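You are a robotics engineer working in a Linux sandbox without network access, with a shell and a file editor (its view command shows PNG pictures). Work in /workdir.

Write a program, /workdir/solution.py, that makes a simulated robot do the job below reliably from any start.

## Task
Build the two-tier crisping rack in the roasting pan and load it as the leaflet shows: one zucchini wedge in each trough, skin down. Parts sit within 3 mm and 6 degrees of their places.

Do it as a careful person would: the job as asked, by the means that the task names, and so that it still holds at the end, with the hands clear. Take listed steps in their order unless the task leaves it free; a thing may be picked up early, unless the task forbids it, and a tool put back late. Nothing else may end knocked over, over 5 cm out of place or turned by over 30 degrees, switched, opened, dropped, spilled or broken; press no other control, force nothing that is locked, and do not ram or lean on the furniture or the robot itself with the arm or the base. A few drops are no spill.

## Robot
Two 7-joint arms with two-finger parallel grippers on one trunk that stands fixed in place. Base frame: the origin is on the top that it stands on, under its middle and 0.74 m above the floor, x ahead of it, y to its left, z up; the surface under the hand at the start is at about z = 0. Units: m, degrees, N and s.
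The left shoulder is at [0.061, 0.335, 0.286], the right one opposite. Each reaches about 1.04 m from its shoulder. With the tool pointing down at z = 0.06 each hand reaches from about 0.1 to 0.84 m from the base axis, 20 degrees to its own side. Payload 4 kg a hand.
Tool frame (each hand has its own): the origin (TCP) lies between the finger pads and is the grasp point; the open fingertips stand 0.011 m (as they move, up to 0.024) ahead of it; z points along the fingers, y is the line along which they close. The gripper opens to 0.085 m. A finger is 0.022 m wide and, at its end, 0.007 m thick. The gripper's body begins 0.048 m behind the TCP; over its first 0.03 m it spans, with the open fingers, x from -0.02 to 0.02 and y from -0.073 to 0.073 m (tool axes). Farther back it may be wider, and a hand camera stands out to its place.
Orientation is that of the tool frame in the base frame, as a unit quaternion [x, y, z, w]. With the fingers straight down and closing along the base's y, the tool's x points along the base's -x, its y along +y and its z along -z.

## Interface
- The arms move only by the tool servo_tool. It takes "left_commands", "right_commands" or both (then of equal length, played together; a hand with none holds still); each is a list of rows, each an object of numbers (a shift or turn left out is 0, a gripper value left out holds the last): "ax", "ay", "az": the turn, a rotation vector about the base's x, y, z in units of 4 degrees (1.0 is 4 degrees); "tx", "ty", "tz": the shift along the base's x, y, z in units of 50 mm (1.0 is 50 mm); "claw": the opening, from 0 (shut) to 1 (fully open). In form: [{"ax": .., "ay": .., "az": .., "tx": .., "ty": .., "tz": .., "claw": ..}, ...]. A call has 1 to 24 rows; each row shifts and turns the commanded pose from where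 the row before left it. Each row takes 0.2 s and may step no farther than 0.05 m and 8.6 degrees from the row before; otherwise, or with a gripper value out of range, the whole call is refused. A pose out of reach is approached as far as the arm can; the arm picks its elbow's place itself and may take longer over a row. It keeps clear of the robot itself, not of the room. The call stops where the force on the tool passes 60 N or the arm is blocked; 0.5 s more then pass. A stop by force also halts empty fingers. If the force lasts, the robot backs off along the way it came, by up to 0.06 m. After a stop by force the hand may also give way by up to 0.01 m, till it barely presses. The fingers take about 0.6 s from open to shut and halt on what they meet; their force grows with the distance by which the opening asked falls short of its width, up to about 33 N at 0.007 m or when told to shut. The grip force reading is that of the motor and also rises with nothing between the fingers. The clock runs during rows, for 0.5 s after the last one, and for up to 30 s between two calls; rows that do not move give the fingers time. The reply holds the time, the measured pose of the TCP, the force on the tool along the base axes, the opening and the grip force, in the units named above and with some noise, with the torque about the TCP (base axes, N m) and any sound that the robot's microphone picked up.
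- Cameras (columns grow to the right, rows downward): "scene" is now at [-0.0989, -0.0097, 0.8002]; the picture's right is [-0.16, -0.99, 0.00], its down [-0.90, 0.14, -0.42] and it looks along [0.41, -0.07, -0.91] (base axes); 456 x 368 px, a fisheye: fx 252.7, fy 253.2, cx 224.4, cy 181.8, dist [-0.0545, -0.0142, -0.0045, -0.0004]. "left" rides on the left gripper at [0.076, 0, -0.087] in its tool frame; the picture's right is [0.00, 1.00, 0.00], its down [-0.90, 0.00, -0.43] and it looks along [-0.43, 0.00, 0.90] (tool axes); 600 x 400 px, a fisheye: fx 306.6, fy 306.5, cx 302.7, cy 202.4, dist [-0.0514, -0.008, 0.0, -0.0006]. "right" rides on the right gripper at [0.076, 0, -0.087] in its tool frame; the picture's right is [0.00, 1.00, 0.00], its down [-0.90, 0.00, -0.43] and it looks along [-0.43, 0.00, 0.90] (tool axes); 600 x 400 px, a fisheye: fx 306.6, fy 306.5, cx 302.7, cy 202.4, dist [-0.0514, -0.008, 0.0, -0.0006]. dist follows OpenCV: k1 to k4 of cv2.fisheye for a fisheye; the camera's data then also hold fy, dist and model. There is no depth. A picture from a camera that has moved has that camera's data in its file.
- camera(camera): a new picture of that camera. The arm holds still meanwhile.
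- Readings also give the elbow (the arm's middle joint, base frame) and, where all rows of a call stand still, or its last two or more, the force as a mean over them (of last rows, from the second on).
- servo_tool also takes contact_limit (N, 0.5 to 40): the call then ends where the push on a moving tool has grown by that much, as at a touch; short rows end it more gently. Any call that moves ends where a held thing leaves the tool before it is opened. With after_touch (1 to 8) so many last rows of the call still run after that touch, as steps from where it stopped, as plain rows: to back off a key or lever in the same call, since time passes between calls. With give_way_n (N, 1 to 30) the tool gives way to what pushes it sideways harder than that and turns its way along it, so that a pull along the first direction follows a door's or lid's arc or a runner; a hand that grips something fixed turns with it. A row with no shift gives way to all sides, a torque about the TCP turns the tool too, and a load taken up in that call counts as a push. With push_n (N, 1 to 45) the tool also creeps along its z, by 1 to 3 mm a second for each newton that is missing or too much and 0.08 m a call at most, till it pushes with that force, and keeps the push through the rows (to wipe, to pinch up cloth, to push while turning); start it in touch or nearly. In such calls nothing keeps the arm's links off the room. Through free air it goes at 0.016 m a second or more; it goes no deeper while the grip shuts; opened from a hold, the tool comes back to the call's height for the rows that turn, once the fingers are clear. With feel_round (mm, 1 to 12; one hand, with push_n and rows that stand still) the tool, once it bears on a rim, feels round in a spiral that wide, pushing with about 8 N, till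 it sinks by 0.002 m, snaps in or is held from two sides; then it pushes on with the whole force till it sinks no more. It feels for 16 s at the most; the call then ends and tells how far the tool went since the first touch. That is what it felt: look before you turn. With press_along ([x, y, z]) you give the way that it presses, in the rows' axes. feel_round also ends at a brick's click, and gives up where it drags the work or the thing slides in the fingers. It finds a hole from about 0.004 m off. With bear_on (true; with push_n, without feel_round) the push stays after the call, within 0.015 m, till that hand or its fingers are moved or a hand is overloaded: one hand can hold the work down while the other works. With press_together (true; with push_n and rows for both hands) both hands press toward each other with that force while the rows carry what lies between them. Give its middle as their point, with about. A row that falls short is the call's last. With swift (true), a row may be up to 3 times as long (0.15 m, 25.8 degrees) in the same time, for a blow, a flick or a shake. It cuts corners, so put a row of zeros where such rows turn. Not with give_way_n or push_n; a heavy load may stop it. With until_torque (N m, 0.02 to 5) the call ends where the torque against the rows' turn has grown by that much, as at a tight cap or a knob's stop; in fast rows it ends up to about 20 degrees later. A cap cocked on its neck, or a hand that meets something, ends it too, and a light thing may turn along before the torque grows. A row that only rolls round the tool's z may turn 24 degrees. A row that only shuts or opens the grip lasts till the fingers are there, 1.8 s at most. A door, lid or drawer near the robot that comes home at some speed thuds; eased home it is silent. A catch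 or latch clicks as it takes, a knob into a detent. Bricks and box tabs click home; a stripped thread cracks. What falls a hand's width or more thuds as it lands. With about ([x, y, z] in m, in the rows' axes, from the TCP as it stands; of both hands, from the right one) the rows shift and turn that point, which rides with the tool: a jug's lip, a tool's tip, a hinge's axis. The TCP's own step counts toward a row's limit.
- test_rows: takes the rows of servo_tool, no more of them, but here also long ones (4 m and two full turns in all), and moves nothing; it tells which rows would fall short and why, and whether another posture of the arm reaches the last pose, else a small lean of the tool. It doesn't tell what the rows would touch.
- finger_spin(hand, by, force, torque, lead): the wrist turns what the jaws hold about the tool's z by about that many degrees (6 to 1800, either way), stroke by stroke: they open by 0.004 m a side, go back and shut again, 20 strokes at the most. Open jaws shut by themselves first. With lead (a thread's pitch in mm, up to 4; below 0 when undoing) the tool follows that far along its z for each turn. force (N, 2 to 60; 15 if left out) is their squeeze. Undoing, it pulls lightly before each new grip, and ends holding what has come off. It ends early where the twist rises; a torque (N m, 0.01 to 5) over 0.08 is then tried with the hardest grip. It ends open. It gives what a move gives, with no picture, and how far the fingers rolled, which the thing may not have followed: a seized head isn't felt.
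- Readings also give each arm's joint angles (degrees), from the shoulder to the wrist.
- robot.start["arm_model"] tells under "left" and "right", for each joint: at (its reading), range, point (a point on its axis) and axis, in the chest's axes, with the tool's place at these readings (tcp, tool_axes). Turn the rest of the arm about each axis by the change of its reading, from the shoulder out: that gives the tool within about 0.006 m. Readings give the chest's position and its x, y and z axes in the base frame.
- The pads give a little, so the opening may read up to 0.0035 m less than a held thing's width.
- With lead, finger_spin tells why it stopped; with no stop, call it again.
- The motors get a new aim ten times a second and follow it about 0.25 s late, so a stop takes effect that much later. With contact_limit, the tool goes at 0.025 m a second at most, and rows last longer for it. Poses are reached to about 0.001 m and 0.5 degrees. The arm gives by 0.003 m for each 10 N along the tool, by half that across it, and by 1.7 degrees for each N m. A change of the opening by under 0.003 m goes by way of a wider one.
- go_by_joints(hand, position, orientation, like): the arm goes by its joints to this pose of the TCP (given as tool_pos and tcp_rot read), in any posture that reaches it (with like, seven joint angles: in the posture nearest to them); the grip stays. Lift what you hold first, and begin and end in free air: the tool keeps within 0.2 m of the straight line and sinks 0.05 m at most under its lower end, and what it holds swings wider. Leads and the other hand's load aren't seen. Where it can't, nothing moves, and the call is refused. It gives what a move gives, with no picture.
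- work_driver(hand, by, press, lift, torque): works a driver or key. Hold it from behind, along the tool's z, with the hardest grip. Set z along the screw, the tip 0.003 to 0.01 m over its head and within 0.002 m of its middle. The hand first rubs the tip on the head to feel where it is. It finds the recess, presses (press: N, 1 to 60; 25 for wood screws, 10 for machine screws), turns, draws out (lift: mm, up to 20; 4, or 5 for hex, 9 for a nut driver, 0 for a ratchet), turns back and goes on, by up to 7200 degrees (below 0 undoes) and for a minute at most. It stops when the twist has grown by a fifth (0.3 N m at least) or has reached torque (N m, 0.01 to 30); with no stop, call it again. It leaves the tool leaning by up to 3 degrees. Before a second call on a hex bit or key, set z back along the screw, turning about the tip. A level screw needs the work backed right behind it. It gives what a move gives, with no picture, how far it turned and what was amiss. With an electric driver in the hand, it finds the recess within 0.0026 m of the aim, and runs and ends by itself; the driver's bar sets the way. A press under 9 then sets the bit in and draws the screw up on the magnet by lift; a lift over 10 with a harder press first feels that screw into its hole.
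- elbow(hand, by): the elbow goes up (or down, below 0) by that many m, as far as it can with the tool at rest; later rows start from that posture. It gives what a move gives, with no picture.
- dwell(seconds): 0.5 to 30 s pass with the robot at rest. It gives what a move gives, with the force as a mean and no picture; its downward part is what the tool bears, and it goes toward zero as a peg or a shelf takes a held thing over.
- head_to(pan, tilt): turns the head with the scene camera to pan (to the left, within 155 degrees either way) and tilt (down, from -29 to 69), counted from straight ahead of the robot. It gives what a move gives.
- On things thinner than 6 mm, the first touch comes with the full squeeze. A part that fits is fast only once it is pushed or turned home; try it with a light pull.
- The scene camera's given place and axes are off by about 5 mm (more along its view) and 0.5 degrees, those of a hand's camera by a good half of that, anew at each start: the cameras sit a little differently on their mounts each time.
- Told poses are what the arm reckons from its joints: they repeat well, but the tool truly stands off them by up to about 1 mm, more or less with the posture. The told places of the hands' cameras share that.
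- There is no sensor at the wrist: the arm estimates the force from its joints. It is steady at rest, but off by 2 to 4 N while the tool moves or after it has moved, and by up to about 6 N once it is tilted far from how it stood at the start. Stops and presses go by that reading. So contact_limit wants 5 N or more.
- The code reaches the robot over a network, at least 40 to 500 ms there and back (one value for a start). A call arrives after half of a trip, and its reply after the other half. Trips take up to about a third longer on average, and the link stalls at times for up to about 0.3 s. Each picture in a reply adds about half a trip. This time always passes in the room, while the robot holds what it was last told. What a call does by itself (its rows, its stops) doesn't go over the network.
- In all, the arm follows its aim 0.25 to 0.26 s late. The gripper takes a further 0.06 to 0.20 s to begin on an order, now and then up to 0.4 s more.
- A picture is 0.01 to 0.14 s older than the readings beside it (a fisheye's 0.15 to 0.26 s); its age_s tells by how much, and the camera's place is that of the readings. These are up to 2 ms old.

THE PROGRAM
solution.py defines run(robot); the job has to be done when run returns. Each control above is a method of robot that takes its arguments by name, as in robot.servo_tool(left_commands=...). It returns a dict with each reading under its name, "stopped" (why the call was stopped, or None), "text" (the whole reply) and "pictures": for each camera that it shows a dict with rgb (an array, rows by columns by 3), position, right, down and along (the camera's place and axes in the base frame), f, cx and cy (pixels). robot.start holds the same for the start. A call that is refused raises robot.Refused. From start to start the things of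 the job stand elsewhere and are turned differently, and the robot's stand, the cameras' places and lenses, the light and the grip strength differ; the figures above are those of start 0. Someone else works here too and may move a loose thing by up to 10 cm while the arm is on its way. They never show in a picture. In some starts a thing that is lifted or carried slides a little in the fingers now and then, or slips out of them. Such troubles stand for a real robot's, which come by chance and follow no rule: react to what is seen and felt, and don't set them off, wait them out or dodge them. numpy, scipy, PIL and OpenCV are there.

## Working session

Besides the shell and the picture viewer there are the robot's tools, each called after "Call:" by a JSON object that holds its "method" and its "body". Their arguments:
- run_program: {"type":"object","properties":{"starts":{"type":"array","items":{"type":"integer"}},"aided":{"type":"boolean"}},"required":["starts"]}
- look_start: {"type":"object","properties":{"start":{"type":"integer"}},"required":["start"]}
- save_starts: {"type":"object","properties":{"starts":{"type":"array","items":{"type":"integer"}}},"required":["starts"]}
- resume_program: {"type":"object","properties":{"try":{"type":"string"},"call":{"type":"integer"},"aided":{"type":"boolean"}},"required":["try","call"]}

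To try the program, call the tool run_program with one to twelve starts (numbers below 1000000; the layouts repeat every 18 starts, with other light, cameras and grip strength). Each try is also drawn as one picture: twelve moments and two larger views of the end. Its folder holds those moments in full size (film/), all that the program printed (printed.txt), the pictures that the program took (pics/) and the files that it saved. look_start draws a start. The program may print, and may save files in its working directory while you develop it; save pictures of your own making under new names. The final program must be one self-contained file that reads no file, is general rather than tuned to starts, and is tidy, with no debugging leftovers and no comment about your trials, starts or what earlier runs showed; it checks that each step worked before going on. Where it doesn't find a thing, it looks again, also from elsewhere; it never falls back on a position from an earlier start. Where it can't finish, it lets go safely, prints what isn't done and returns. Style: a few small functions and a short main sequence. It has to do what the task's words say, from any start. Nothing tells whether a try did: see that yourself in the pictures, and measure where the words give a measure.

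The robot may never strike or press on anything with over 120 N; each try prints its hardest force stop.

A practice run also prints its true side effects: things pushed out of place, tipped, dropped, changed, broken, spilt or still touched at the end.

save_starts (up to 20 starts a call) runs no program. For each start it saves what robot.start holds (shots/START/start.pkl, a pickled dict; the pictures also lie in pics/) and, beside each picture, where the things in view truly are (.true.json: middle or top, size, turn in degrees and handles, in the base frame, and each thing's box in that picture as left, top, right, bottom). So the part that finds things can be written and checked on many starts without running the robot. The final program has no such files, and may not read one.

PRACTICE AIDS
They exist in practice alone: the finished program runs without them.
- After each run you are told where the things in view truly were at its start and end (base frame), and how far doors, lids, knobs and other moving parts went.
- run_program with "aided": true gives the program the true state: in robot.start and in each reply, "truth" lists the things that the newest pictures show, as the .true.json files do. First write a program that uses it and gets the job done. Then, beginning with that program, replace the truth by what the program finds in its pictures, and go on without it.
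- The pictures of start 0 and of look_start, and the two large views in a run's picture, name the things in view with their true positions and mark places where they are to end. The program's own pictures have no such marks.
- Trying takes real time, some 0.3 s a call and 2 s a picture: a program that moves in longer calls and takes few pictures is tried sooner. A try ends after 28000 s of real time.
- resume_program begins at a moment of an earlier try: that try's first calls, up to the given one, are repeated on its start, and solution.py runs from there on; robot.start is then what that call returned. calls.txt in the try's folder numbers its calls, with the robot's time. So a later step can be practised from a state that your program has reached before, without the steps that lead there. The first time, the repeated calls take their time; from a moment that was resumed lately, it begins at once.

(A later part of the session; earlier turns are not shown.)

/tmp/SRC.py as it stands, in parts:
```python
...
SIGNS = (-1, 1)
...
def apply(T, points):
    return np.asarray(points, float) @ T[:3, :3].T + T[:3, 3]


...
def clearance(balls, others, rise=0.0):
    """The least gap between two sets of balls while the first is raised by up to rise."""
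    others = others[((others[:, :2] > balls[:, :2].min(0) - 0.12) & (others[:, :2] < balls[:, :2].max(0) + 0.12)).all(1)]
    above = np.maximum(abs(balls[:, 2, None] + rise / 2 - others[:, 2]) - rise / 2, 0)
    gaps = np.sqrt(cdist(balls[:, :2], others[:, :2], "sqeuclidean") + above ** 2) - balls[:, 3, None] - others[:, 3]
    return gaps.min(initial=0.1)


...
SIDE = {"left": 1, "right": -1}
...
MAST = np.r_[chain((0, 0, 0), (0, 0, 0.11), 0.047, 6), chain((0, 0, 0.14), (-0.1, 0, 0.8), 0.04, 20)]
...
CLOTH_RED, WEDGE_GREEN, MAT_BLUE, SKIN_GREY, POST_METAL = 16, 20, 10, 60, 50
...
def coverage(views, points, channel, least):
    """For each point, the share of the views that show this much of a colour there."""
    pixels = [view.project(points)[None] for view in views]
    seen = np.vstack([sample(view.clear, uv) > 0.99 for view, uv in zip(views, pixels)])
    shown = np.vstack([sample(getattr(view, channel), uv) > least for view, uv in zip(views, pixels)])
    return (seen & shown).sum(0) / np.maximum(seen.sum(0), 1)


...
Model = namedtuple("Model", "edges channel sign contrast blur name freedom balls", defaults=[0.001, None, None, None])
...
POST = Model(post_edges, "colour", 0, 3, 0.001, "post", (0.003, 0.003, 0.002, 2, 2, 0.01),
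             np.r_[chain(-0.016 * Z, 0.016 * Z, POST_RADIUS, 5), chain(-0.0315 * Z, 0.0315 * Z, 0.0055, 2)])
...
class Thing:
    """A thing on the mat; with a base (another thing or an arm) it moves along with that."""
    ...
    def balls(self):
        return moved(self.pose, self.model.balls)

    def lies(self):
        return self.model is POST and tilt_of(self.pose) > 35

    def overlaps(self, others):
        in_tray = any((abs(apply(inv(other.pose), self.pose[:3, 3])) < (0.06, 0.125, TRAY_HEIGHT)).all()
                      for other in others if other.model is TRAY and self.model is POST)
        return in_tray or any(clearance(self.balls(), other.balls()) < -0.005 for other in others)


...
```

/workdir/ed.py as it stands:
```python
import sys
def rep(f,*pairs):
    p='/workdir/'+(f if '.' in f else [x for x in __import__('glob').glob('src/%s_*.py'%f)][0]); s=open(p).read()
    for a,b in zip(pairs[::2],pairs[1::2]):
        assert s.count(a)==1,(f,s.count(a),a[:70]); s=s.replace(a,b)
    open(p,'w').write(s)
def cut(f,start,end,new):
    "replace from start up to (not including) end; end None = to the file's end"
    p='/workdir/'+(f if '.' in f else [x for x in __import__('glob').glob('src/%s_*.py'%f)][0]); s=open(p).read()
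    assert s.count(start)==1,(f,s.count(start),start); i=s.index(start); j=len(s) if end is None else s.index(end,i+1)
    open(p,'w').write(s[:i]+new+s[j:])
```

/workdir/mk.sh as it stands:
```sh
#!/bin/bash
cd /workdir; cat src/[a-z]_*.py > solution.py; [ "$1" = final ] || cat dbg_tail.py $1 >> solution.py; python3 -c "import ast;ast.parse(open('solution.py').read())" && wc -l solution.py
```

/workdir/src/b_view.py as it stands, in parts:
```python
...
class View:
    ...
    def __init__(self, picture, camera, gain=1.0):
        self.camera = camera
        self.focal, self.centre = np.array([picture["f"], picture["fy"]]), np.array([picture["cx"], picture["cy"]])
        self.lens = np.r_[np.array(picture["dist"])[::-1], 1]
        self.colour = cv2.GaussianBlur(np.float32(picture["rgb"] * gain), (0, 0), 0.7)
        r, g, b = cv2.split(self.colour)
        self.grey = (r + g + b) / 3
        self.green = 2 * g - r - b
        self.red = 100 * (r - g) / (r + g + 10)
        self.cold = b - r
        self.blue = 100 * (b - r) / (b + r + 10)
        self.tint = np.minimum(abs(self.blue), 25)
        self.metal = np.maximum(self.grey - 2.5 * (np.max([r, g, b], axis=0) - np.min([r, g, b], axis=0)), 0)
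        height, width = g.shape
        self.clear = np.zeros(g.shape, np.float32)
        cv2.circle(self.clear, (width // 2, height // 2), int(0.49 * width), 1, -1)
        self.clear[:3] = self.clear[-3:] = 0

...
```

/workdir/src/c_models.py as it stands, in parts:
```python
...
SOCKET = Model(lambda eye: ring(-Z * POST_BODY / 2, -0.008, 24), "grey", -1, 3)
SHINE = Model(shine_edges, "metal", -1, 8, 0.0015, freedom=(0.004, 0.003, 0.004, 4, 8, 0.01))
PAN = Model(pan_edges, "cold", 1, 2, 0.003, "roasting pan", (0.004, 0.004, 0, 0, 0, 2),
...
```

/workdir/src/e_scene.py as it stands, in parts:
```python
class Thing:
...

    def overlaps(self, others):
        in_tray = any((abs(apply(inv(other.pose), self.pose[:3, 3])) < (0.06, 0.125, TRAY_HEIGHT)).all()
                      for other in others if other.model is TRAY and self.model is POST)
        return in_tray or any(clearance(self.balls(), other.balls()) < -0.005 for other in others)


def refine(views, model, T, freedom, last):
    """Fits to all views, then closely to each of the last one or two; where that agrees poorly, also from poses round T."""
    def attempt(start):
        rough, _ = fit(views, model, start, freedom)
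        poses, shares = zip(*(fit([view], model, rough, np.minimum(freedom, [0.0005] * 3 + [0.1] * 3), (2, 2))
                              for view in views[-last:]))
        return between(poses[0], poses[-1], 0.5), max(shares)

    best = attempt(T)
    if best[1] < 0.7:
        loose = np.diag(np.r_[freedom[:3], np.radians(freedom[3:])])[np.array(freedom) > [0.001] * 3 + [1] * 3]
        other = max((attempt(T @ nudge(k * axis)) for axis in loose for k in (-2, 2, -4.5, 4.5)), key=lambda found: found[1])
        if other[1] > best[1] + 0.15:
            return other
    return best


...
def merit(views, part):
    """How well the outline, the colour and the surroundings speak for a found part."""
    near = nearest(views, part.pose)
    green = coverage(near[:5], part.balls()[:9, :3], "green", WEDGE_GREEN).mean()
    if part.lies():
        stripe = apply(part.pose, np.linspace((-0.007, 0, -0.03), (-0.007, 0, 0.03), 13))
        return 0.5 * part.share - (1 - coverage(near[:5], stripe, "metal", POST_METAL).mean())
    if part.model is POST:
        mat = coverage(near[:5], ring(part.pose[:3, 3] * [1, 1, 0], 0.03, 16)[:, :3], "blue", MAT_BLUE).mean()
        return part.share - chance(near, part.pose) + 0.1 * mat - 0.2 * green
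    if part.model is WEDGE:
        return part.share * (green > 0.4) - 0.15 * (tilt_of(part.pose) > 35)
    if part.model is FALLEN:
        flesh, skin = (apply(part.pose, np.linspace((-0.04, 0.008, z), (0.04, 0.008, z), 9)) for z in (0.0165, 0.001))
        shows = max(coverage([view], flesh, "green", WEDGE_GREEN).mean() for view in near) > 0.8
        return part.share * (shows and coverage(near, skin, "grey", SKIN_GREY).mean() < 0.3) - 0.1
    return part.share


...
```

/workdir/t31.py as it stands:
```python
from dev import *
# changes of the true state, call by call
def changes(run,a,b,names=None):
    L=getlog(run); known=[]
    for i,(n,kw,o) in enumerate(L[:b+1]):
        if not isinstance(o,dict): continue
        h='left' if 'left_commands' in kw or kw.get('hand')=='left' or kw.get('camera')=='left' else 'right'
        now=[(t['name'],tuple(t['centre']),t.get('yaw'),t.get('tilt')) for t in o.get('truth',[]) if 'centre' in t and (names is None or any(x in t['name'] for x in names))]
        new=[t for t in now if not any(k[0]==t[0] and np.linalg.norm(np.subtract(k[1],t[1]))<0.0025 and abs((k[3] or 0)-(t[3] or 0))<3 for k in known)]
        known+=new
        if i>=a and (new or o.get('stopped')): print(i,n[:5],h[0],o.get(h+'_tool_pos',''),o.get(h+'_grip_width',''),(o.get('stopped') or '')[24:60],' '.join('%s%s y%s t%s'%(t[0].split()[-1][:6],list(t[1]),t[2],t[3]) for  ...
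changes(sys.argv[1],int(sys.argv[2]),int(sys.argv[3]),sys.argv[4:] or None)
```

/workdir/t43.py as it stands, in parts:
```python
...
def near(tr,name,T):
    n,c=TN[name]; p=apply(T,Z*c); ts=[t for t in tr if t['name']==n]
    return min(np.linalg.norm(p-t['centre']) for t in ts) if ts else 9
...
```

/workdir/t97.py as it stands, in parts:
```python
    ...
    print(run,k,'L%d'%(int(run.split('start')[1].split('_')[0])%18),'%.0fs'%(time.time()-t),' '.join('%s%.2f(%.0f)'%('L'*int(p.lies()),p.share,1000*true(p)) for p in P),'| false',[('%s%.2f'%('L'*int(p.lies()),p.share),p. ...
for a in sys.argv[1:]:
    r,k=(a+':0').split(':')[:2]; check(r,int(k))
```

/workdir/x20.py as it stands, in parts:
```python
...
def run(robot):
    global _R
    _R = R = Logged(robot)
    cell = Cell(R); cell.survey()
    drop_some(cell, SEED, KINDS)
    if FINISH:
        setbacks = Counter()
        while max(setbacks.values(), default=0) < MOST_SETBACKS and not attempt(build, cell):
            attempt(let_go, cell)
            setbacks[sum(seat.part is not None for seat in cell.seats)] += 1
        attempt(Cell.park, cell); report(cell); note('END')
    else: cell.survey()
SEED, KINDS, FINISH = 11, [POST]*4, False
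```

View /workdir/v/a.png

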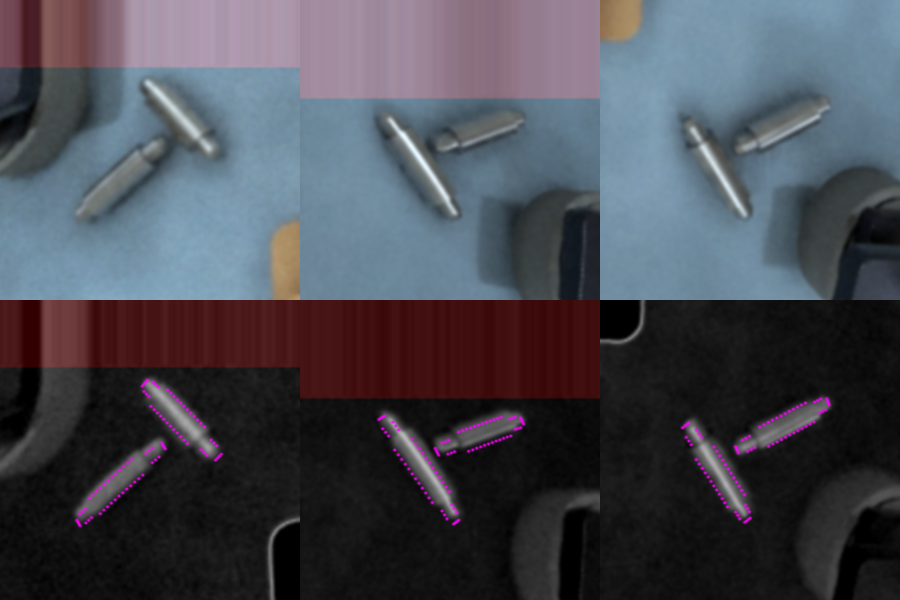

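```bash
cd /workdir && cat > e17.py <<'E'
from ed import *
rep('b',"self.metal = np.maximum(self.grey - 2.5 * (np.max([r, g, b], axis=0) - np.min([r, g, b], axis=0)), 0)","self.metal = np.clip(self.grey - 2.5 * np.ptp([r, g, b], axis=0), 0, 90)")
rep('c','SHINE = Model(shine_edges, "metal", -1, 8, 0.0015, freedom=(0.004, 0.003, 0.004, 4, 8, 0.01))','SHINE = Model(shine_edges, "metal", -1, 6, 0.0015, freedom=(0.001, 0.003, 0.004, 4, 6, 0.01))')
cut('e',"    if part.lies():","    if part.model is POST:\n        mat","""    if part.lies():
        lanes = [((-0.007, 0, -0.03), (-0.007, 0, 0.03))] + [lane for s in SIGNS for lane in (
            ((0, s * 0.0135, -0.02), (0, s * 0.0135, 0.02)), ((-0.005, 0, s * 0.043), (-0.005, 0, s * 0.053)))]
        top, *around = (coverage(near[:5], apply(part.pose, np.linspace(*lane, 12)), "metal", POST_METAL).mean() for lane in lanes)
        return 0.2 * part.share + 0.6 * top - 0.2 * sum(around) - 0.3
""")
rep('e',"""        return in_tray or any(clearance(self.balls(), other.balls()) < -0.005 for other in others)
""","""        return in_tray or clearance(self.balls(), np.vstack([MAST, *map(arm_base, SIDE), *map(Thing.balls, others)])) < -0.005
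""")
E
python3 e17.py;  (python3 t97.py 056:-1 055_start79:-1 054_start79:1 054_start79:0 013_start3 013_start6 054_start55 054_start56 2>&1 > /tmp/a.txt &  python3 t97.py 054_start64 054_start68 050_start63 050_start65 050_start69 030_start12 030_start13 > /tmp/b.txt; wait); cat /tmp/a.txt /tmp/b.txt
```

```text
Traceback (most recent call last):
  File "/workdir/t97.py", line 25, in <module>
    r,k=(a+':0').split(':')[:2]; check(r,int(k))
                                 ~~~~~^^^^^^^^^^
  File "/workdir/t97.py", line 23, in check
    print(run,k,'L%d'%(int(run.split('start')[1].split('_')[0])%18),'%.0fs'%(time.time()-t),' '.join('%s%.2f(%.0f)'%('L'*int(p.lies()),p.share,1000*true(p)) for p in P),'| false',[('%s%.2f'%('L'*int(p.lies()),p.share),p.pose[:3,3].round(2).tolist()) for p in rest],flush=True)
                           ~~~~~~~~~~~~~~~~~~^^^
IndexError: list index out of range
054_start64 0 L10 17s 0.62(1) 0.55(1) 0.49(2) 0.48(2) | false [('0.19', [0.22, -0.24, 0.04]), ('0.15', [0.26, -0.31, 0.05])]
054_start68 0 L14 15s 0.62(1) 0.61(1) 0.60(1) 0.52(1) | false [('0.19', [0.27, -0.16, 0.04]), ('0.15', [0.22, -0.34, 0.04])]
050_start63 0 L9 15s 0.57(0) 0.51(3) 0.48(0) 0.40(1) | false [('0.23', [0.04, -0.04, 0.05]), ('0.17', [0.35, -0.62, 0.04])]
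050_start65 0 L11 16s 0.58(3) 0.50(2) 0.40(3) 0.36(6) | false [('0.14', [0.22, -0.33, 0.03]), ('0.13', [0.06, 0.02, 0.04])]
050_start69 0 L15 21s 0.67(1) 0.65(1) 0.60(1) 0.58(1) | false [('0.14', [0.26, -0.82, 0.04]), ('0.14', [0.35, -0.81, 0.04])]
030_start12 0 L12 21s 0.67(2) 0.58(2) 0.52(1) 0.49(2) | false [('L0.16', [0.21, 0.73, 0.02]), ('0.16', [0.07, 0.01, 0.05])]
030_start13 0 L13 20s 0.72(0) 0.67(1) 0.65(2) 0.52(3) | false [('0.26', [0.05, -0.03, 0.04]), ('0.21', [0.06, -0.03, 0.05])]
```

```bash
cd /workdir && (python3 t97.py 056_start79:-1 055_start79:-1 054_start79:1 054_start79:0 2>&1 > /tmp/a.txt &  python3 t97.py 013_start3 013_start6 054_start55 054_start56 > /tmp/b.txt; wait); cat /tmp/a.txt /tmp/b.txt
```

```text
056_start79 -1 L7 23s 0.42(2) L0.42(1) 0.38(2) L0.26(2) | false [('L0.25', [0.17, -0.23, 0.01]), ('0.18', [0.26, -0.51, 0.05])]
055_start79 -1 L7 21s L0.25(2) | false [('0.19', [0.22, -0.46, 0.04]), ('0.18', [0.0, 0.06, 0.04])]
054_start79 1 L7 20s L0.42(3) | false [('0.12', [0.26, -0.52, 0.05]), ('0.12', [0.26, -0.47, 0.03])]
054_start79 0 L7 16s 0.45(2) 0.43(4) 0.41(2) 0.30(3) | false [('0.19', [0.07, 0.01, 0.05]), ('0.16', [0.05, 0.02, 0.03])]
013_start3 0 L3 20s 0.71(2) 0.53(2) 0.50(1) L0.40(2) | false [('0.18', [0.26, -0.51, 0.04]), ('L0.17', [0.17, -0.24, 0.01])]
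013_start6 0 L6 19s 0.62(3) 0.57(3) 0.53(3) 0.49(3) | false [('0.18', [0.06, 0.03, 0.05]), ('0.15', [0.05, 0.04, 0.04])]
054_start55 0 L1 16s 0.66(1) 0.65(1) 0.61(0) 0.60(1) | false [('0.30', [0.04, -0.04, 0.05]), ('0.20', [0.05, -0.03, 0.04])]
054_start56 0 L2 19s 0.65(0) 0.65(1) 0.57(1) 0.47(0) | false [('0.15', [0.07, 0.01, 0.05]), ('0.15', [0.26, -0.77, 0.04])]
```

```bash
cd /workdir && cat > e18.py <<'E'
from ed import *
rep('b',"self.metal = np.clip(self.grey - 2.5 * np.ptp([r, g, b], axis=0), 0, 90)","""self.metal = cv2.morphologyEx(np.clip(self.grey - 2.5 * np.ptp([r, g, b], axis=0), 0, 90), cv2.MORPH_OPEN,
                                      cv2.getStructuringElement(cv2.MORPH_ELLIPSE, (5, 5)))""")
rep('e',"""        return in_tray or clearance(self.balls(), np.vstack([MAST, *map(arm_base, SIDE), *map(Thing.balls, others)])) < -0.005
""","""        robot = np.vstack([MAST + (0, 0, 0, 0.02), *map(arm_base, SIDE)])
        return in_tray or clearance(self.balls(), np.vstack([robot, *map(Thing.balls, others)])) < -0.005
""")
E
python3 e18.py; cat >> t97.py <<'E'
E
sed -i "s/^for a in sys.argv/    for p in found:\n        if true(p)<0.008 and p not in P and min([np.linalg.norm(p.pose[:3,3]-q.pose[:3,3]) for q in P]+[1])>0.02: print('   missed',p.pose[:3,3],p.share,[(t.model.name,round(clearance(p.balls(),t.balls()),4)) for t in others if p.overlaps([t])])\nfor a in sys.argv/" t97.py;  (python3 t97.py 056_start79:-1 055_start79:-1 054_start79:1  2>&1 > /tmp/a.txt &  python3 t97.py 013_start3 054_start55 030_start13 > /tmp/b.txt; wait); cat /tmp/a.txt /tmp/b.txt
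```

```text
056_start79 -1 L7 23s 0.42(2) L0.41(1) 0.38(2) L0.26(3) | false [('0.18', [0.26, -0.51, 0.05]), ('0.17', [0.67, 0.38, 0.05])]
055_start79 -1 L7 23s L0.29(2) | false [('0.19', [0.22, -0.46, 0.04]), ('0.16', [0.22, -0.48, 0.04])]
   missed [ 0.2556 -0.034   0.0214] 0.2478127468382339 [('tray', np.float64(-0.0058))]
054_start79 1 L7 23s L0.44(3) | false [('0.12', [0.26, -0.52, 0.05]), ('0.12', [0.26, -0.47, 0.03])]
   missed [0.3359 0.1943 0.0421] 0.38257397096759077 []
   missed [ 0.3484 -0.0466  0.0422] 0.18846746133699727 []
   missed [ 0.2534 -0.0517  0.0423] 0.2692932779286108 []
   missed [0.3359 0.1943 0.0424] 0.39671985952861744 []
013_start3 0 L3 21s 0.71(2) 0.53(2) 0.50(1) L0.39(2) | false [('0.18', [0.26, -0.51, 0.04]), ('0.13', [0.27, -0.47, 0.03])]
054_start55 0 L1 20s 0.66(1) 0.65(1) 0.61(0) 0.60(1) | false [('0.18', [0.22, -0.55, 0.04]), ('0.14', [0.27, -0.57, 0.03])]
030_start13 0 L13 20s 0.72(0) 0.67(1) 0.65(2) 0.52(3) | false [('0.19', [0.26, -0.62, 0.04]), ('0.13', [0.35, -0.61, 0.04])]
```

```bash
cd /workdir && cat > e19.py <<'E'
from ed import *
cut('e',"    def overlaps(self, others):","def refine",'''    def overlaps(self, others):
        """Whether it runs into other things or the robot; the height of a lying post is only roughly known."""
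        solid = np.vstack([MAST + (0, 0, 0, 0.02), *map(arm_base, SIDE), *map(Thing.balls, others)])
        return clearance(self.balls() + (0, 0, 0.006 * self.lies(), 0), solid) < -0.005


''')
rep('xdrop.py',"    if FINISH:\n","    if FINISH:\n        cell.stages = cell.stages[:FINISH]\n")
E
python3 e19.py; (python3 t97.py 056_start79:-1 055_start79:-1   2>&1 > /tmp/a.txt &  python3 t97.py 054_start79:1 054_start79:2 > /tmp/b.txt; wait); cat /tmp/a.txt /tmp/b.txt | grep -v "missed.*0.04"; (cat xdrop.py; echo "SEED, KINDS, FINISH = 11, [POST]*1, 3") > x20.py; ./mk.sh x20.py
```

```text
056_start79 -1 L7 21s 0.42(2) L0.41(1) 0.38(2) L0.26(3) | false [('L0.22', [0.27, 0.01, 0.01]), ('L0.19', [0.28, 0.01, 0.01])]
055_start79 -1 L7 18s L0.29(2) L0.25(7) L0.22(50) | false [('0.19', [0.22, -0.46, 0.04]), ('0.16', [0.22, -0.48, 0.04])]
054_start79 1 L7 20s L0.44(3) | false [('L0.24', [0.26, 0.13, 0.01]), ('L0.24', [0.27, 0.01, 0.01])]
054_start79 2 L7 19s L0.43(3) | false [('L0.24', [0.26, 0.13, 0.01]), ('L0.23', [0.27, 0.13, 0.01])]
1889 solution.py
```

Call:
{"method": "resume_program", "body": {"try": "054_start79", "call": 342, "aided": true}}

```text
start 79: the program ran to its end; ended at 1967 s after 924 calls; force stops 0; side effects: none; picture: runs/057_start79/film.png
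truly, at the start (base frame, m): roasting pan middle [0.294, 0.073, 0.012], turned -87.0 degrees; trough tray middle [0.28, -0.25, 0.036], turned -90.0 degrees; zucchini wedge middle [0.372, 0.515, 0.015], turned 98.0 degrees; zucchini wedge middle [0.117, 0.22, 0.015], turned -155.0 degrees; zucchini wedge middle [0.387, 0.396, 0.02], turned -176.0 degrees; zucchini wedge middle [0.223, 0.299, 0.028], turned 131.0 degrees; trough tray middle [0.418, -0.25, 0.036], turned -90.0 degrees; zucchini wedge middle [0.16, 0.415, 0.015], turned 10.0 degrees; zucchini wedge middle [0.26, 0.542, 0.023], turned -167.0 degrees; zucchini wedge middle [0.467, 0.268, 0.015], turned 179.0 degrees; zucchini wedge middle [0.458, 0.141, 0.015], turned 172.0 degrees; rack post middle [0.186, -0.411, 0.037], turned 113.0 degrees; rack post middle [0.144, -0.347, 0.037], turned -144.0 degrees; rack post middle [0.183, -0.104, 0.037], turned 147.0 degrees; rack post middle [0.109, -0.053, 0.037], turned -173.0 degrees; leaflet middle [0.61, 0.075, 0.133], turned -90.0 degrees
truly, at the end (base frame, m): roasting pan middle [0.294, 0.073, 0.012], turned -87.0 degrees; trough tray middle [0.28, -0.25, 0.036], turned -90.0 degrees; zucchini wedge middle [0.372, 0.515, 0.015], turned 98.0 degrees; zucchini wedge middle [0.293, 0.037, 0.026], turned -87.0 degrees; zucchini wedge middle [0.387, 0.396, 0.02], turned -176.0 degrees; zucchini wedge middle [0.297, -0.014, 0.026], turned 93.0 degrees; trough tray middle [0.291, 0.073, 0.028], turned -87.0 degrees; zucchini wedge middle [0.16, 0.415, 0.015], turned 10.0 degrees; zucchini wedge middle [0.26, 0.542, 0.023], turned -167.0 degrees; zucchini wedge middle [0.289, 0.109, 0.026], turned 93.0 degrees; zucchini wedge middle [0.286, 0.161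, 0.026], turned 94.0 degrees; rack post middle [0.346, -0.044, 0.043], turned 85.0 degrees; rack post middle [0.332, 0.195, 0.043], turned -108.0 degrees; rack post middle [0.237, 0.189, 0.043], turned -44.0 degrees; rack post middle [0.25, -0.049, 0.043], turned 173.0 degrees; orange t-shirt middle [0.283, 0.636, 0.032], its own corners (two of the hem, then the upper outer ends) [[0.361, 0.64, 0.001], [0.289, 0.632, 0.001], [0.233, 0.734, 0.001], [0.338, 0.559, 0.001]], the middle of its top edge [0.198, 0.658, 0.006], 21% lying open
Setback: the post would not go into its place.
Setback: the post is not in its place.
Setback: no post can be taken.
Setback: the post is not in its place.
Setback: the post would not go into its place.
Not done: lower tray out of place; wedge on the lower tray out of place; wedge on the lower tray out of place; wedge on the lower tray out of place; wedge on the lower tray out of place; post missing; post out of place; post out of place; upper tray missing; wedge on the upper tray missing; wedge on the upper tray missing; wedge on the upper tray missing; wedge on the upper tray missing.
```

```bash
cd /workdir; grep -v "grip\|fit wedge\|fit platter\|insp wedge" runs/057*/notes.txt | cut -c1-150 | head -130
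```

```text
 61   571 found ro0.00 pl0.82 le0.79 tr0.67 tr0.61 we0.91 we0.90 we0.84 weS41_0.82 we0.67 we0.55 we0.47 we0.42 po0.47 po0.42 po0.37 po0.31 cl0.00
 61   571 PICK post left cost 0.1 [0.181, -0.102, 0.036] yaw -60 lean 0 off 0 -> post [-0.048, -0.12]
 66   604   fit post  1 0.48 OK [3.9, 1.7, -0.2] [0.7, -0.8, 0.0] err [0.1, 0.4, -4.0] tilt 1/0
 66   604   fit post  1 0.36 OK [2.1, -2.2, -0.3] [-0.5, 0.0, -0.0] err [0.6, -0.4, -1.7] tilt 1/0
 70   608   fit post  2 0.56 OK [-0.6, 0.2, 0.7] [-0.1, -0.3, 0.0] err [0.0, -0.3, -1.0] tilt 0/0
 73   614   lower gap -2.0  xy [0.5, -0.3] [-0.6, -1.5, 1.2]
 77   622 DROP post [0.242, -0.026, 0.184]
141   703   fit roasting pan  7 0.91 OK [0.3, 4.6, 0.0] [0.0, 0.0, -0.3] err [-0.0, 2.0, 0.0] tilt 0/0
141   703 found ro0.91 pl0.80 le0.76 tr0.67 we0.42 we0.55 we0.47 we0.67 tr0.63 we0.91 we0.90 weS38_0.83 we0.80 po0.45 po0.44 po0.43 poL0.35 cl0.00
149   740   fit roasting pan  2 0.92 OK [0.4, -1.0, 0.0] [0.0, 0.0, 0.5] err [0.4, 0.9, 0.0] tilt 0/0
149   740   fit tray  2 0.78 OK [0.0, -0.2, 0.7] [0.2, -0.0, -0.2] err [0.8, 1.4, 0.2] tilt 0/0
149   740  insp lower tray misfit 0.24 [0.4, 0.4, 0.2] [-0.1, -0.1, -0.1]
149   740 SHOVE wedge right seated open 0.027 [0.295, 0.039, 0.008] [0.5, 0.0, 0.0] 0
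161   756   lower gap -1.0  xy [-0.0, -0.2] [0.8, -0.5, 0.6]
162   758 STOP servo_tool stopped in row 2 (right hand): the held thing left the tool; the commanded pose is now the measured one
170   767 SHOVE wedge right seated open 0.027 [0.299, -0.012, 0.008] [-0.4, 0.0, 0.0] 0
182   783   lower gap -0.9  xy [-0.3, 0.9] [-0.6, -2.0, 1.5]
199   803   fit roasting pan  2 0.91 OK [-0.1, 0.1, 0.0] [0.0, 0.0, 0.1] err [0.4, 1.0, 0.0] tilt 0/0
199   803   fit tray  2 0.84 OK [0.1, 2.3, 0.2] [0.2, -0.0, 0.0] err [0.7, 0.8, 0.4] tilt 0/0
199   803  insp lower tray misfit 0.95 [0.5, 2.8, 0.4] [0.0, -0.1, -0.1]
199   803 SHOVE tray right seated open 0.022 [0.295, 0.077, 0.004] [-0.5, -2.8, 0.0] 0
204   810   fit tray  1 0.84 OK [0.5, 0.6, 0.6] [0.0, -0.1, -0.1] err [1.1, 1.4, 1.0] tilt 0/0
208   814   fit tray  2 0.87 OK [-0.5, -0.5, -0.2] [-0.1, -0.1, 0.1] err [0.6, 0.9, 0.8] tilt 0/0
211   819   lower gap -1.5  xy [0.1, -0.2] [-0.4, -1.8, 0.7]
218   829   fit tray  1 0.83 OK [-0.2, 0.6, -0.1] [0.1, 0.0, 0.0] err [0.9, 1.6, 0.6] tilt 0/0
227   840   fit roasting pan  2 0.94 OK [-0.2, 0.0, 0.0] [0.0, 0.0, -0.0] err [0.2, 1.0, 0.0] tilt 0/0
227   840   fit tray  2 0.85 OK [0.2, 0.1, 0.1] [0.0, -0.0, 0.1] err [1.0, 1.7, 0.7] tilt 0/0
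227   840  insp lower tray misfit 0.29 [-0.0, 0.8, 0.7] [0.1, -0.3, 0.1]
227   840 SHOVE wedge right seated open 0.027 [0.297, 0.035, 0.013] [-1.2, 0.0, 0.0] 0
239   856   lower gap -0.4  xy [0.3, -0.0] [0.9, -0.1, 0.0]
255   875   fit roasting pan  2 0.92 OK [0.2, 0.1, 0.0] [0.0, 0.0, 0.0] err [0.4, 1.1, 0.0] tilt 0/0
255   875   fit tray  2 0.81 OK [-0.1, 1.6, 0.1] [-0.0, -0.0, -0.1] err [1.0, 1.4, 0.8] tilt 0/0
255   875  insp lower tray misfit 0.81 [-0.1, 2.4, 0.8] [0.1, -0.3, 0.0]
255   875 SHOVE tray right seated open 0.022 [0.294, 0.076, 0.005] [0.1, -2.4, 0.0] 0
260   881   fit tray  1 0.85 OK [1.0, 0.7, 0.4] [0.0, -0.0, 0.0] err [1.9, 2.1, 1.2] tilt 0/0
264   886   fit tray  2 0.88 OK [-1.2, -0.9, -0.4] [-0.2, -0.1, 0.0] err [0.7, 1.2, 0.7] tilt 0/0
267   891   lower gap -0.6  xy [0.1, -0.2] [0.1, -1.5, 0.2]
277   902   fit tray  1 0.87 OK [0.5, 0.6, -0.1] [0.1, 0.1, -0.1] err [0.4, 1.4, 0.6] tilt 0/0
286   913   fit roasting pan  2 0.90 OK [0.1, -0.1, 0.0] [0.0, 0.0, -0.1] err [0.5, 0.9, 0.0] tilt 0/0
286   913   fit tray  2 0.85 OK [0.2, 0.2, 0.1] [0.0, -0.0, -0.0] err [0.7, 1.4, 0.7] tilt 0/0
286   913  insp lower tray misfit 0.27 [0.4, 0.5, 0.7] [0.0, -0.3, -0.1]
286   913 PICK post left cost 0.3 [0.11, -0.055, 0.037] yaw -60 lean 0 off 0 -> post [-0.048, -0.12]
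292   930   fit post  1 0.42 OK [0.1, -0.8, -0.1] [1.5, 0.7, 0.0] err [-2.6, -2.7, -0.7] tilt 84/90
292   930   fit post  1 0.50 OK [0.1, 0.5, -0.2] [-0.2, 0.6, 0.0] err [0.9, -1.2, -0.4] tilt 1/0
296   935   fit post  2 0.63 OK [-0.5, 0.9, 0.1] [0.2, -0.1, 0.0] err [0.4, -0.3, -0.4] tilt 1/0
299   941   lower gap -1.9  xy [0.6, -0.2] [0.2, -0.3, -0.1]
304   950   fit post held 1 0.76 OK [-0.1, -0.1, 0.9] [0.1, -0.0, 0.0] err [0.3, -0.2, -0.2] tilt 0/0
304   950   fit tray  1 0.92 OK [-1.1, -2.3, -0.8] [0.0, 0.1, 0.2] err [-0.3, -1.0, -0.1] tilt 0/0
307   952   fit post held 1 0.80 OK [-0.0, 0.0, 0.1] [0.0, 0.0, 0.0] err [0.1, -0.8, -0.1] tilt 0/0
307   952   fit tray  2 0.82 OK [0.1, 0.4, 0.0] [-0.1, 0.2, -0.2] err [-0.1, -0.5, -0.1] tilt 0/0
310   957   lower gap 0.6 touch xy [0.4, 0.3] [-0.1, 0.0, 0.6]
315   963   fit tray  1 0.85 OK [0.1, -0.0, -0.3] [-0.0, 0.0, 0.1] err [-0.0, -0.5, -0.4] tilt 0/0
315   963 SEATED post misfit 0.52 [-0.4, -1.5, -0.4] [-0.0, -0.0, 0.1]
315   963 PICK post right cost 1.2 [0.186, -0.409, 0.036] yaw -30 lean 30 off -7 -> post [0.048, -0.12]
321   977   fit post  1 0.40 OK [1.7, -1.2, -0.9] [-0.1, 0.1, 0.0] err [0.9, 0.8, -1.4] tilt 1/0
321   977   fit post  1 0.56 OK [1.6, -1.3, -0.6] [-0.3, -0.2, -0.0] err [1.3, 0.4, -1.2] tilt 1/0
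325   982   fit post  2 0.58 OK [-0.1, -0.4, 1.2] [0.3, -0.2, 0.0] err [1.1, 0.1, -0.0] tilt 1/0
328   988   lower gap -2.0  xy [1.0, 0.3] [-0.1, -1.4, 0.7]
333   997   fit post held 1 0.62 OK [0.0, 0.0, 0.3] [-0.0, 0.0, -0.0] err [0.1, 0.0, 0.4] tilt 0/0
333   997   fit tray  1 0.78 OK [1.4, 1.1, 0.1] [0.1, -0.1, -0.4] err [1.3, 0.6, -0.3] tilt 0/0
336  1000   fit post held 1 0.58 OK [-0.0, 0.0, -0.1] [-0.0, -0.0, -0.0] err [0.3, 0.5, -0.0] tilt 0/0
336  1000   fit tray  2 0.72 OK [0.1, -0.5, 0.7] [-0.2, -0.3, -0.0] err [1.2, 0.2, 0.3] tilt 0/0
339  1005   lower gap -0.4 touch xy [0.1, 0.6] [-1.1, -0.9, 0.4]
344  1011   fit tray  1 0.68 OK [0.2, 0.4, -0.7] [0.1, -0.0, -0.0] err [1.4, 0.5, -0.3] tilt 0/0
344  1011 SEATED post misfit 0.26 [0.1, -0.8, -0.1] [0.1, -0.4, -0.4]
344  1011 PICK post left cost 1.4 [0.145, -0.346, 0.036] yaw 30 lean 30 off -7 -> post [0.048, 0.12]
350  1036   fit post  1 0.57 OK [-1.0, 0.1, 0.1] [0.0, -0.8, -0.0] err [-0.1, 0.9, -1.3] tilt 0/0
354  1040   fit post  2 0.55 OK [0.3, -0.2, 1.1] [0.2, -0.1, 0.0] err [0.2, 0.6, -0.2] tilt 0/0
357  1047   lower gap -1.9  xy [-0.7, 0.0] [0.5, -0.1, 2.0]
362  1057   fit post held 1 0.65 OK [-0.0, 0.1, -0.0] [-0.0, -0.0, -0.0] err [-0.1, 0.8, -0.3] tilt 0/0
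362  1057   fit tray  1 0.79 OK [-0.7, 0.8, 0.4] [0.0, -0.0, 0.5] err [0.6, 1.3, 0.1] tilt 0/0
365  1060   fit post held 1 0.66 OK [-0.1, 0.0, -0.0] [0.0, 0.0, 0.0] err [0.5, 0.7, 0.1] tilt 1/1
365  1060   fit tray  2 0.67 OK [0.3, -0.1, 0.0] [0.0, 0.0, 0.0] err [1.0, 1.1, 0.1] tilt 0/0
368  1065   lower gap -0.5 touch xy [0.7, -0.7] [-0.1, -0.4, 1.8]
373  1071   fit tray  1 0.67 OK [0.4, 0.6, -0.1] [-0.0, -0.0, -0.2] err [0.3, 1.8, -0.1] tilt 0/0
373  1071 SEATED post misfit 0.38 [0.9, 0.7, 0.6] [0.1, -0.4, -0.1]
373  1071 PICK post left cost 2.5 [0.186, -0.06, 0.009] yaw -12 lean 90 off -6 -> spare spot [0.11600000000000016, -0.127999999999999]
378  1091   fit post  1 0.33 OK [0.1, 1.3, 0.2] [-0.0, -1.5, -0.0] err [-2.1, -1.4, -0.8] tilt 83/90
382  1096   fit post  2 0.67 OK [0.1, 1.2, -0.1] [-0.4, -3.1, 0.0] err [-1.9, -0.2, -0.9] tilt 80/90
385  1102   lower gap -1.8  xy [-0.4, 0.7] [0.9, 1.2, -0.4]
390  1109   fit post held 1 0.39 OK [0.0, -0.0, 0.4] [0.0, -0.0, -0.0] err [-1.4, 0.5, 2.3] tilt 90/80
393  1112   fit post held 1 0.35 OK [0.0, 0.1, 0.1] [0.0, 0.0, 0.0] err [-1.4, 0.5, 2.1] tilt 90/79
396  1116   lower gap 5.7 touch xy [0.1, -0.3] [0.1, 0.3, 1.9]
400  1119   fit post held 1 0.33 OK [0.0, 0.1, -0.0] [0.0, 0.0, -0.0] err [-1.2, 0.9, 2.5] tilt 90/80
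403  1123   lower gap 6.1 touch xy [0.1, -0.6] [0.2, 0.9, -1.1]
407  1126   fit post held 1 0.34 OK [0.0, 0.1, 0.0] [0.0, 0.0, -0.0] err [-1.6, 0.8, 2.4] tilt 90/80
410  1131   lower gap 5.9 touch xy [-0.0, -0.5] [-0.3, 0.9, -0.3]
411  1132 TROUBLE the post would not go into its place
411  1132 PUTBACK
416  1143   lower gap -0.2 touch xy [0.2, -0.5] [-0.5, 0.1, 0.0]
488  1237   fit roasting pan  7 1.00 OK [-0.7, -3.0, 0.0] [0.0, 0.0, -0.2] err [-0.1, -2.1, 0.0] tilt 0/0
488  1237 found ro1.00 pl0.80 le0.73 tr0.67 we0.89 we0.74 we0.90 we0.91 po0.80 po0.58 po0.66 tr0.66 we0.92 we0.92 we0.86 weS38_0.85 poL0.32 cl0.00
496  1270   fit roasting pan  2 0.94 OK [0.6, 3.1, 0.0] [0.0, 0.0, 0.2] err [0.4, 1.0, 0.0] tilt 0/0
496  1270   fit tray  2 0.82 OK [0.2, -0.1, 0.6] [0.0, 0.1, -0.2] err [0.5, 1.7, 0.5] tilt 0/0
496  1270  insp lower tray misfit 0.65 [1.3, 0.8, 0.5] [0.2, -0.3, -0.2]
496  1270  insp post misfit 0.35 [0.6, 0.8, -0.1] [0.2, -0.3, -0.2]
496  1270  insp post misfit 0.26 [0.6, 0.5, 0.4] [0.2, -0.3, -0.2]
496  1270  insp post misfit 0.52 [1.5, 0.5, 1.1] [0.2, -0.3, -0.2]
496  1270 SHOVE tray right seated open 0.022 [0.296, 0.075, 0.004] [-1.3, -0.8, 0.0] 0
501  1276   fit tray  1 0.79 OK [0.4, 0.3, 0.8] [-0.0, 0.1, 0.1] err [0.8, 2.0, 1.3] tilt 0/0
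505  1281   fit tray  2 0.74 OK [-0.8, -0.4, -0.8] [0.2, 0.1, 0.0] err [0.1, 1.5, 0.5] tilt 0/0
508  1286   lower gap -0.4  xy [0.3, 0.5] [-0.1, -1.9, 1.7]
515  1294   fit tray  1 0.74 OK [0.1, 0.6, 0.0] [-0.1, 0.1, 0.0] err [0.9, 1.3, 0.5] tilt 0/0
524  1305   fit roasting pan  2 0.93 OK [0.3, -0.1, 0.0] [0.0, 0.0, 0.1] err [0.6, 0.9, 0.0] tilt 0/0
524  1305   fit tray  2 0.81 OK [-0.2, 0.2, -0.1] [-0.0, -0.0, -0.2] err [0.9, 1.4, 0.4] tilt 0/0
524  1305  insp lower tray misfit 0.37 [-0.6, 0.6, 0.4] [0.2, -0.1, -0.1]
524  1305  insp post misfit 0.37 [-0.9, 0.6, -0.1] [0.2, -0.1, -0.1]
524  1305  insp post misfit 0.34 [-0.9, 0.4, 0.1] [0.2, -0.1, -0.1]
524  1305  insp post misfit 0.22 [-0.5, 0.4, 1.0] [0.2, -0.1, -0.1]
524  1305 PICK post left cost 3.5 [0.192, -0.057, 0.009] yaw 166 lean 90 off 6 -> spare spot [0.10000000000000014, -0.05599999999999894]
530  1331   fit post  1 0.31 OK [0.2, -4.4, -1.4] [-0.9, -0.4, 0.0] err [1.0, -3.0, 0.3] tilt 87/90
534  1335   fit post  2 0.53 OK [0.1, 0.1, -2.3] [0.1, 0.9, 0.0] err [-1.2, -2.5, 0.3] tilt 86/90
537  1342   lower gap -2.2  xy [0.2, 0.0] [-0.5, 0.7, 0.0]
544  1361   fit post held 1 0.60 OK [2.0, 0.1, -0.5] [-0.0, 0.0, 0.0] err [0.0, -0.2, -2.1] tilt 90/93
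547  1364   fit post held 1 0.70 OK [0.0, 0.0, -0.1] [-0.0, 0.0, 0.0] err [0.4, 0.2, -1.4] tilt 90/94
550  1369   lower gap -0.6 touch xy [-0.1, -0.1] [-0.7, -1.2, 1.5]
552  1372 PICK post left cost 5.8 [0.1, -0.056, 0.01] yaw 150 lean 45 off 1 -> post [-0.048, 0.12]
557  1388   fit post  1 0.51 OK [-0.0, 0.3, -1.5] [0.5, -2.3, 0.0] err [-0.2, 1.1, 0.5] tilt 88/90
561  1393   fit post  2 0.55 OK [0.1, -0.2, 0.8] [1.4, -4.8, -0.6] err [0.4, 0.5, 0.5] tilt 83/90
564  1399   lower gap -1.4  xy [0.6, -0.1] [-1.2, -0.8, -1.7]
569  1414 elbow off 0.08 left servo_tool [0.0249, 0.1472, 0.663]
571  1416   fit post held 1 0.51 OK [-0.0, 0.1, 0.1] [0.0, 0.0, 0.0] err [-0.9, -1.0, -0.2] tilt 0/7
571  1416   fit tray  1 0.74 OK [-1.0, -2.6, -0.8] [-0.1, 0.0, 0.2] err [0.1, -1.2, -0.4] tilt 0/0
574  1418   fit post held 1 0.58 OK [-0.0, 0.1, -0.0] [0.0, -0.0, 0.0] err [-0.8, -0.8, 0.2] tilt 0/7
574  1418   fit tray  2 0.73 OK [-1.0, 0.6, 0.0] [0.1, 0.1, -0.5] err [-0.9, -0.7, -0.4] tilt 0/0
577  1423   lower gap 0.9 touch xy [-0.4, -0.4] [0.0, 1.2, 0.7]
582  1429   fit tray  1 0.47 OK [0.8, -1.6, -0.8] [-0.1, 0.0, 0.3] err [-0.0, -0.2, -1.1] tilt 0/0
582  1429 SEATED post misfit 1.14 [-1.6, -3.0, -0.8] [0.2, -0.0, -0.1]
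592  1451   fit roasting pan  2 0.86 OK [0.0, 0.2, 0.0] [0.0, 0.0, -0.0] err [0.6, 1.2, 0.0] tilt 0/0
592  1451   fit tray  2 0.75 OK [1.1, 1.2, 0.5] [-0.0, 0.1, 0.5] err [1.1, 1.3, -0.6] tilt 0/0
```

```bash
cd /workdir && grep  "insp wedge" runs/057*/notes.txt | cut -c1-150 | head -12; grep -v "grip\|fit wedge\|fit platter\|insp wedge\|fit roast" runs/057*/notes.txt | cut -c1-130 | awk '$1>=592' | head -70; python3 t31.py 057 560 700 "rack post" | tail -12
```

```text
149   740  insp wedge on the lower tray misfit 1.13 [-0.8, 1.6, -3.9] [5.9, 3.3, 0.8]
149   740  insp wedge on the lower tray misfit 0.30 [0.6, 0.8, 0.4] [0.3, 0.0, -0.6]
149   740  insp wedge on the lower tray misfit 1.58 [0.4, 0.5, -3.2] [9.4, 0.5, -0.1]
149   740  insp wedge on the lower tray misfit 0.61 [1.1, 1.6, 0.6] [0.5, 0.0, 0.7]
199   803  insp wedge on the lower tray misfit 1.10 [1.2, -0.8, 1.1] [-6.6, 0.4, -0.7]
199   803  insp wedge on the lower tray misfit 0.89 [0.8, 2.7, 0.7] [0.7, -0.1, -0.6]
199   803  insp wedge on the lower tray misfit 1.11 [1.9, 2.9, 0.8] [-0.2, -1.3, 0.2]
199   803  insp wedge on the lower tray misfit 1.31 [0.8, 4.1, 0.9] [0.8, -0.0, 0.5]
227   840  insp wedge on the lower tray misfit 0.88 [1.2, -2.7, 1.5] [-5.3, -0.1, -0.1]
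227   840  insp wedge on the lower tray misfit 0.16 [0.3, 0.4, 1.0] [0.4, -0.2, -0.4]
227   840  insp wedge on the lower tray misfit 0.32 [0.8, 0.5, 0.9] [-1.0, -0.9, 0.2]
227   840  insp wedge on the lower tray misfit 0.56 [0.2, 2.0, 1.3] [1.2, -0.2, 0.5]
592  1451   fit tray  2 0.75 OK [1.1, 1.2, 0.5] [-0.0, 0.1, 0.5] err [1.1, 1.3, -0.6] tilt 0/0
592  1451  insp lower tray misfit 0.86 [-0.7, -1.8, -0.6] [0.2, 0.1, 0.4]
592  1451  insp post misfit 0.74 [0.1, -2.2, -0.9] [0.2, 0.1, 0.4]
592  1451  insp post misfit 0.88 [-1.4, -2.2, -0.2] [0.2, 0.1, 0.4]
592  1451  insp post misfit 0.53 [0.1, -1.6, -1.0] [0.2, 0.1, 0.4]
592  1451  insp post misfit 0.71 [-1.4, -1.6, -0.4] [0.2, 0.1, 0.4]
592  1451 SHOVE tray right seated open 0.022 [0.294, 0.072, 0.003] [0.7, 1.8, 0.0] 0
597  1458   fit tray  1 0.75 OK [0.2, -0.1, 0.8] [-0.0, 0.1, -0.0] err [1.3, 1.2, 0.1] tilt 0/0
601  1462   fit tray  2 0.59 OK [-0.1, 0.1, 0.5] [-0.0, 0.0, 0.1] err [1.2, 1.3, 0.6] tilt 0/0
604  1468   lower gap -0.7  xy [-1.0, 0.5] [0.0, -1.9, -1.0]
614  1478   fit tray  1 0.66 OK [-0.1, 1.6, -0.3] [-0.1, -0.0, -0.1] err [0.6, 1.7, 0.3] tilt 0/0
623  1490   fit tray  2 0.79 OK [0.6, 0.0, -0.0] [0.0, 0.0, -0.2] err [1.1, 1.8, 0.3] tilt 0/0
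623  1490  insp lower tray misfit 0.67 [0.6, 1.6, 0.3] [0.1, 0.2, -0.2]
623  1490  insp post misfit 0.58 [0.4, 1.7, 0.2] [0.1, 0.2, -0.2]
623  1490 TROUBLE the post is not in its place
684  1572 found ro0.94 pl0.81 le0.76 tr0.79 we0.85 we0.75 we0.89 we0.87 po0.80 po0.58 po0.66 tr0.62 we0.93 we0.93 we0.84 weS38_0.8
692  1608   fit tray  2 0.73 OK [0.1, 0.0, 0.1] [0.0, 0.0, 0.1] err [1.0, 1.7, 0.4] tilt 0/0
692  1608  insp lower tray misfit 0.65 [0.7, 1.6, 0.4] [0.1, 0.2, -0.1]
692  1608  insp post misfit 0.58 [0.6, 1.7, 0.3] [0.1, 0.2, -0.1]
692  1608  insp post misfit 0.52 [0.6, 1.5, -0.0] [0.1, 0.2, -0.1]
692  1608  insp post misfit 0.60 [1.0, 1.5, 0.4] [0.1, 0.2, -0.1]
692  1608 SHOVE tray right seated open 0.022 [0.295, 0.076, 0.004] [-0.7, -1.6, 0.0] 0
697  1615   fit tray  1 0.73 OK [0.5, -0.2, 0.3] [0.0, 0.0, -0.1] err [1.5, 1.6, 0.7] tilt 0/0
701  1620   fit tray  2 0.59 OK [-0.3, -0.0, -0.2] [0.0, -0.1, 0.0] err [1.1, 1.5, 0.5] tilt 0/0
704  1625   lower gap -0.5  xy [0.0, -0.3] [0.6, -1.7, 0.0]
714  1636   fit tray  1 0.69 OK [0.0, -0.0, -0.1] [-0.1, -0.0, -0.2] err [0.6, 0.9, 0.5] tilt 0/0
723  1647   fit tray  2 0.76 OK [0.2, 0.2, 0.1] [0.0, 0.0, 0.0] err [0.9, 1.1, 0.6] tilt 0/0
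723  1647  insp lower tray misfit 0.35 [0.4, -0.0, 0.6] [0.1, 0.1, -0.3]
723  1647  insp post misfit 0.08 [-0.1, 0.1, 0.5] [0.1, 0.1, -0.3]
723  1647  insp post misfit 0.11 [-0.1, -0.3, 0.3] [0.1, 0.1, -0.3]
723  1647  insp post misfit 0.38 [1.1, -0.3, 0.7] [0.1, 0.1, -0.3]
723  1647 TROUBLE no post can be taken
790  1734 found ro0.96 pl0.79 le0.79 tr0.76 we0.89 we0.70 we0.87 we0.86 po0.80 po0.58 po0.66 tr0.64 we0.94 we0.93 weS38_0.86 we0.8
798  1771   fit tray  2 0.80 OK [-0.0, -0.0, -0.1] [-0.0, 0.0, -0.1] err [0.8, 1.1, 0.5] tilt 0/0
798  1771  insp lower tray misfit 0.40 [0.4, -0.0, 0.5] [0.1, 0.1, -0.3]
798  1771  insp post misfit 0.10 [-0.2, 0.2, 0.4] [0.1, 0.1, -0.3]
798  1771 TROUBLE the post is not in its place
871  1862 found ro0.93 pl0.82 le0.69 tr0.80 we0.88 we0.77 we0.89 we0.89 po0.80 po0.58 po0.66 tr0.67 we0.94 we0.94 we0.87 weS44_0.8
879  1901   fit tray  2 0.74 OK [-0.2, 0.1, -0.3] [-0.0, -0.0, 0.1] err [0.7, 1.0, 0.2] tilt 0/0
879  1901  insp lower tray misfit 0.24 [0.2, 0.1, 0.2] [0.1, 0.1, -0.2]
879  1901  insp post misfit 0.10 [-0.2, 0.2, 0.2] [0.1, 0.1, -0.2]
879  1901  insp post misfit 0.09 [-0.2, -0.2, 0.1] [0.1, 0.1, -0.2]
879  1901  insp post misfit 0.25 [0.7, -0.2, 0.3] [0.1, 0.1, -0.2]
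879  1901 PICK post right cost 0.2 [0.234, 0.201, 0.044] yaw 90 lean 0 off 0 -> post [-0.048, 0.12]
884  1910   fit post  1 0.31 OK [-1.3, 2.1, -0.1] [-0.7, -0.3, -0.0] err [-3.2, 5.6, -1.0] tilt 5/15
888  1915   fit post  2 0.31 OK [2.2, -2.7, 0.7] [-6.8, -4.0, 0.2] err [-1.1, 2.9, -0.0] tilt 12/15
891  1921   lower gap -1.0  xy [0.2, -0.8] [0.8, -1.9, -0.1]
896  1927   fit post held 1 0.39 OK [-0.1, -0.2, 0.2] [0.0, -0.0, 0.0] err [-0.8, 3.8, 0.2] tilt 0/13
896  1927   fit tray  1 0.83 OK [-4.1, 0.8, -0.2] [-0.0, 0.0, 1.0] err [-0.4, 1.6, 0.1] tilt 0/0
899  1930   fit post held 1 0.53 OK [-0.0, -0.1, 0.1] [0.0, -0.0, 0.0] err [-0.6, 4.1, 0.7] tilt 0/13
899  1930   fit tray  2 0.63 OK [-0.3, -0.1, 0.5] [-0.0, -0.0, -0.2] err [-0.7, 1.5, 0.5] tilt 0/0
901  1933   lower gap 13.4 touch xy [0.3, -0.2] [1.0, -0.7, 0.0]
905  1936   fit post held 1 0.49 OK [0.0, 0.0, -0.1] [-0.0, 0.0, -0.0] err [-0.4, 3.9, 0.6] tilt 0/13
905  1936   fit tray  2 0.61 OK [0.0, -0.0, 0.4] [0.0, 0.0, -0.1] err [-0.6, 1.4, 1.0] tilt 0/0
907  1940   lower gap 12.9 touch xy [0.4, 0.5] [0.7, -0.5, 1.4]
911  1943   fit post held 1 0.46 OK [0.0, -0.1, -0.1] [0.0, -0.0, 0.0] err [-0.1, 3.2, 0.3] tilt 0/13
911  1943   fit tray  2 0.64 OK [-0.1, 0.0, -0.1] [-0.0, 0.0, 0.0] err [-0.7, 1.5, 0.9] tilt 0/0
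913  1946   lower gap 12.8 touch xy [0.2, 0.3] [0.7, -0.2, 1.0]
914  1947 TROUBLE the post would not go into its place
915  1948 PUTBACK
920  1958   lower gap -0.1 touch xy [1.0, -0.1] [1.5, -2.3, 0.7]
923  1967 END
566 servo l [0.1121, -0.0635, 0.1637] 0.0189  post[0.099, -0.055, 0.145] y-120.0 t90
567 servo l [0.112, -0.0631, 0.1899] 0.0189  post[0.099, -0.055, 0.171] y-121.0 t90
568 servo l [0.1767, 0.1031, 0.1893] 0.0189  post[0.175, 0.117, 0.17] y-70.0 t50
569 servo l [0.2459, 0.2034, 0.1889] 0.0189  post[0.254, 0.219, 0.172] y-38.0 t7
572 servo l [0.232, 0.1753, 0.0993] 0.0189  post[0.24, 0.19, 0.082] y-37.0 t7
575 servo l [0.2317, 0.1758, 0.0954] 0.0189  post[0.24, 0.191, 0.078] y-38.0 t7
576 servo l [0.2324, 0.1775, 0.0675] 0.0189  post[0.24, 0.193, 0.05] y-38.0 t7
577 servo l [0.2313, 0.176, 0.0612] 0.0189 and): the force on the tool changed  post[0.334, 0.193, 0.043] y-107.0 t0 post[0.239, 0.191, 0.044] y-38.0 t7
578 servo l [0.2313, 0.1759, 0.0612] 0.0275  post[0.233, 0.182, 0.045] y-61.0 t16
605 servo r [0.2944, 0.0724, 0.0526] 0.0119  post[0.233, 0.196, 0.045] y-43.0 t17
607 servo r [0.2946, 0.0747, 0.0523] 0.0119  post[0.346, -0.043, 0.043] y85.0 t0 post[0.235, 0.199, 0.045] y-43.0 t16
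```

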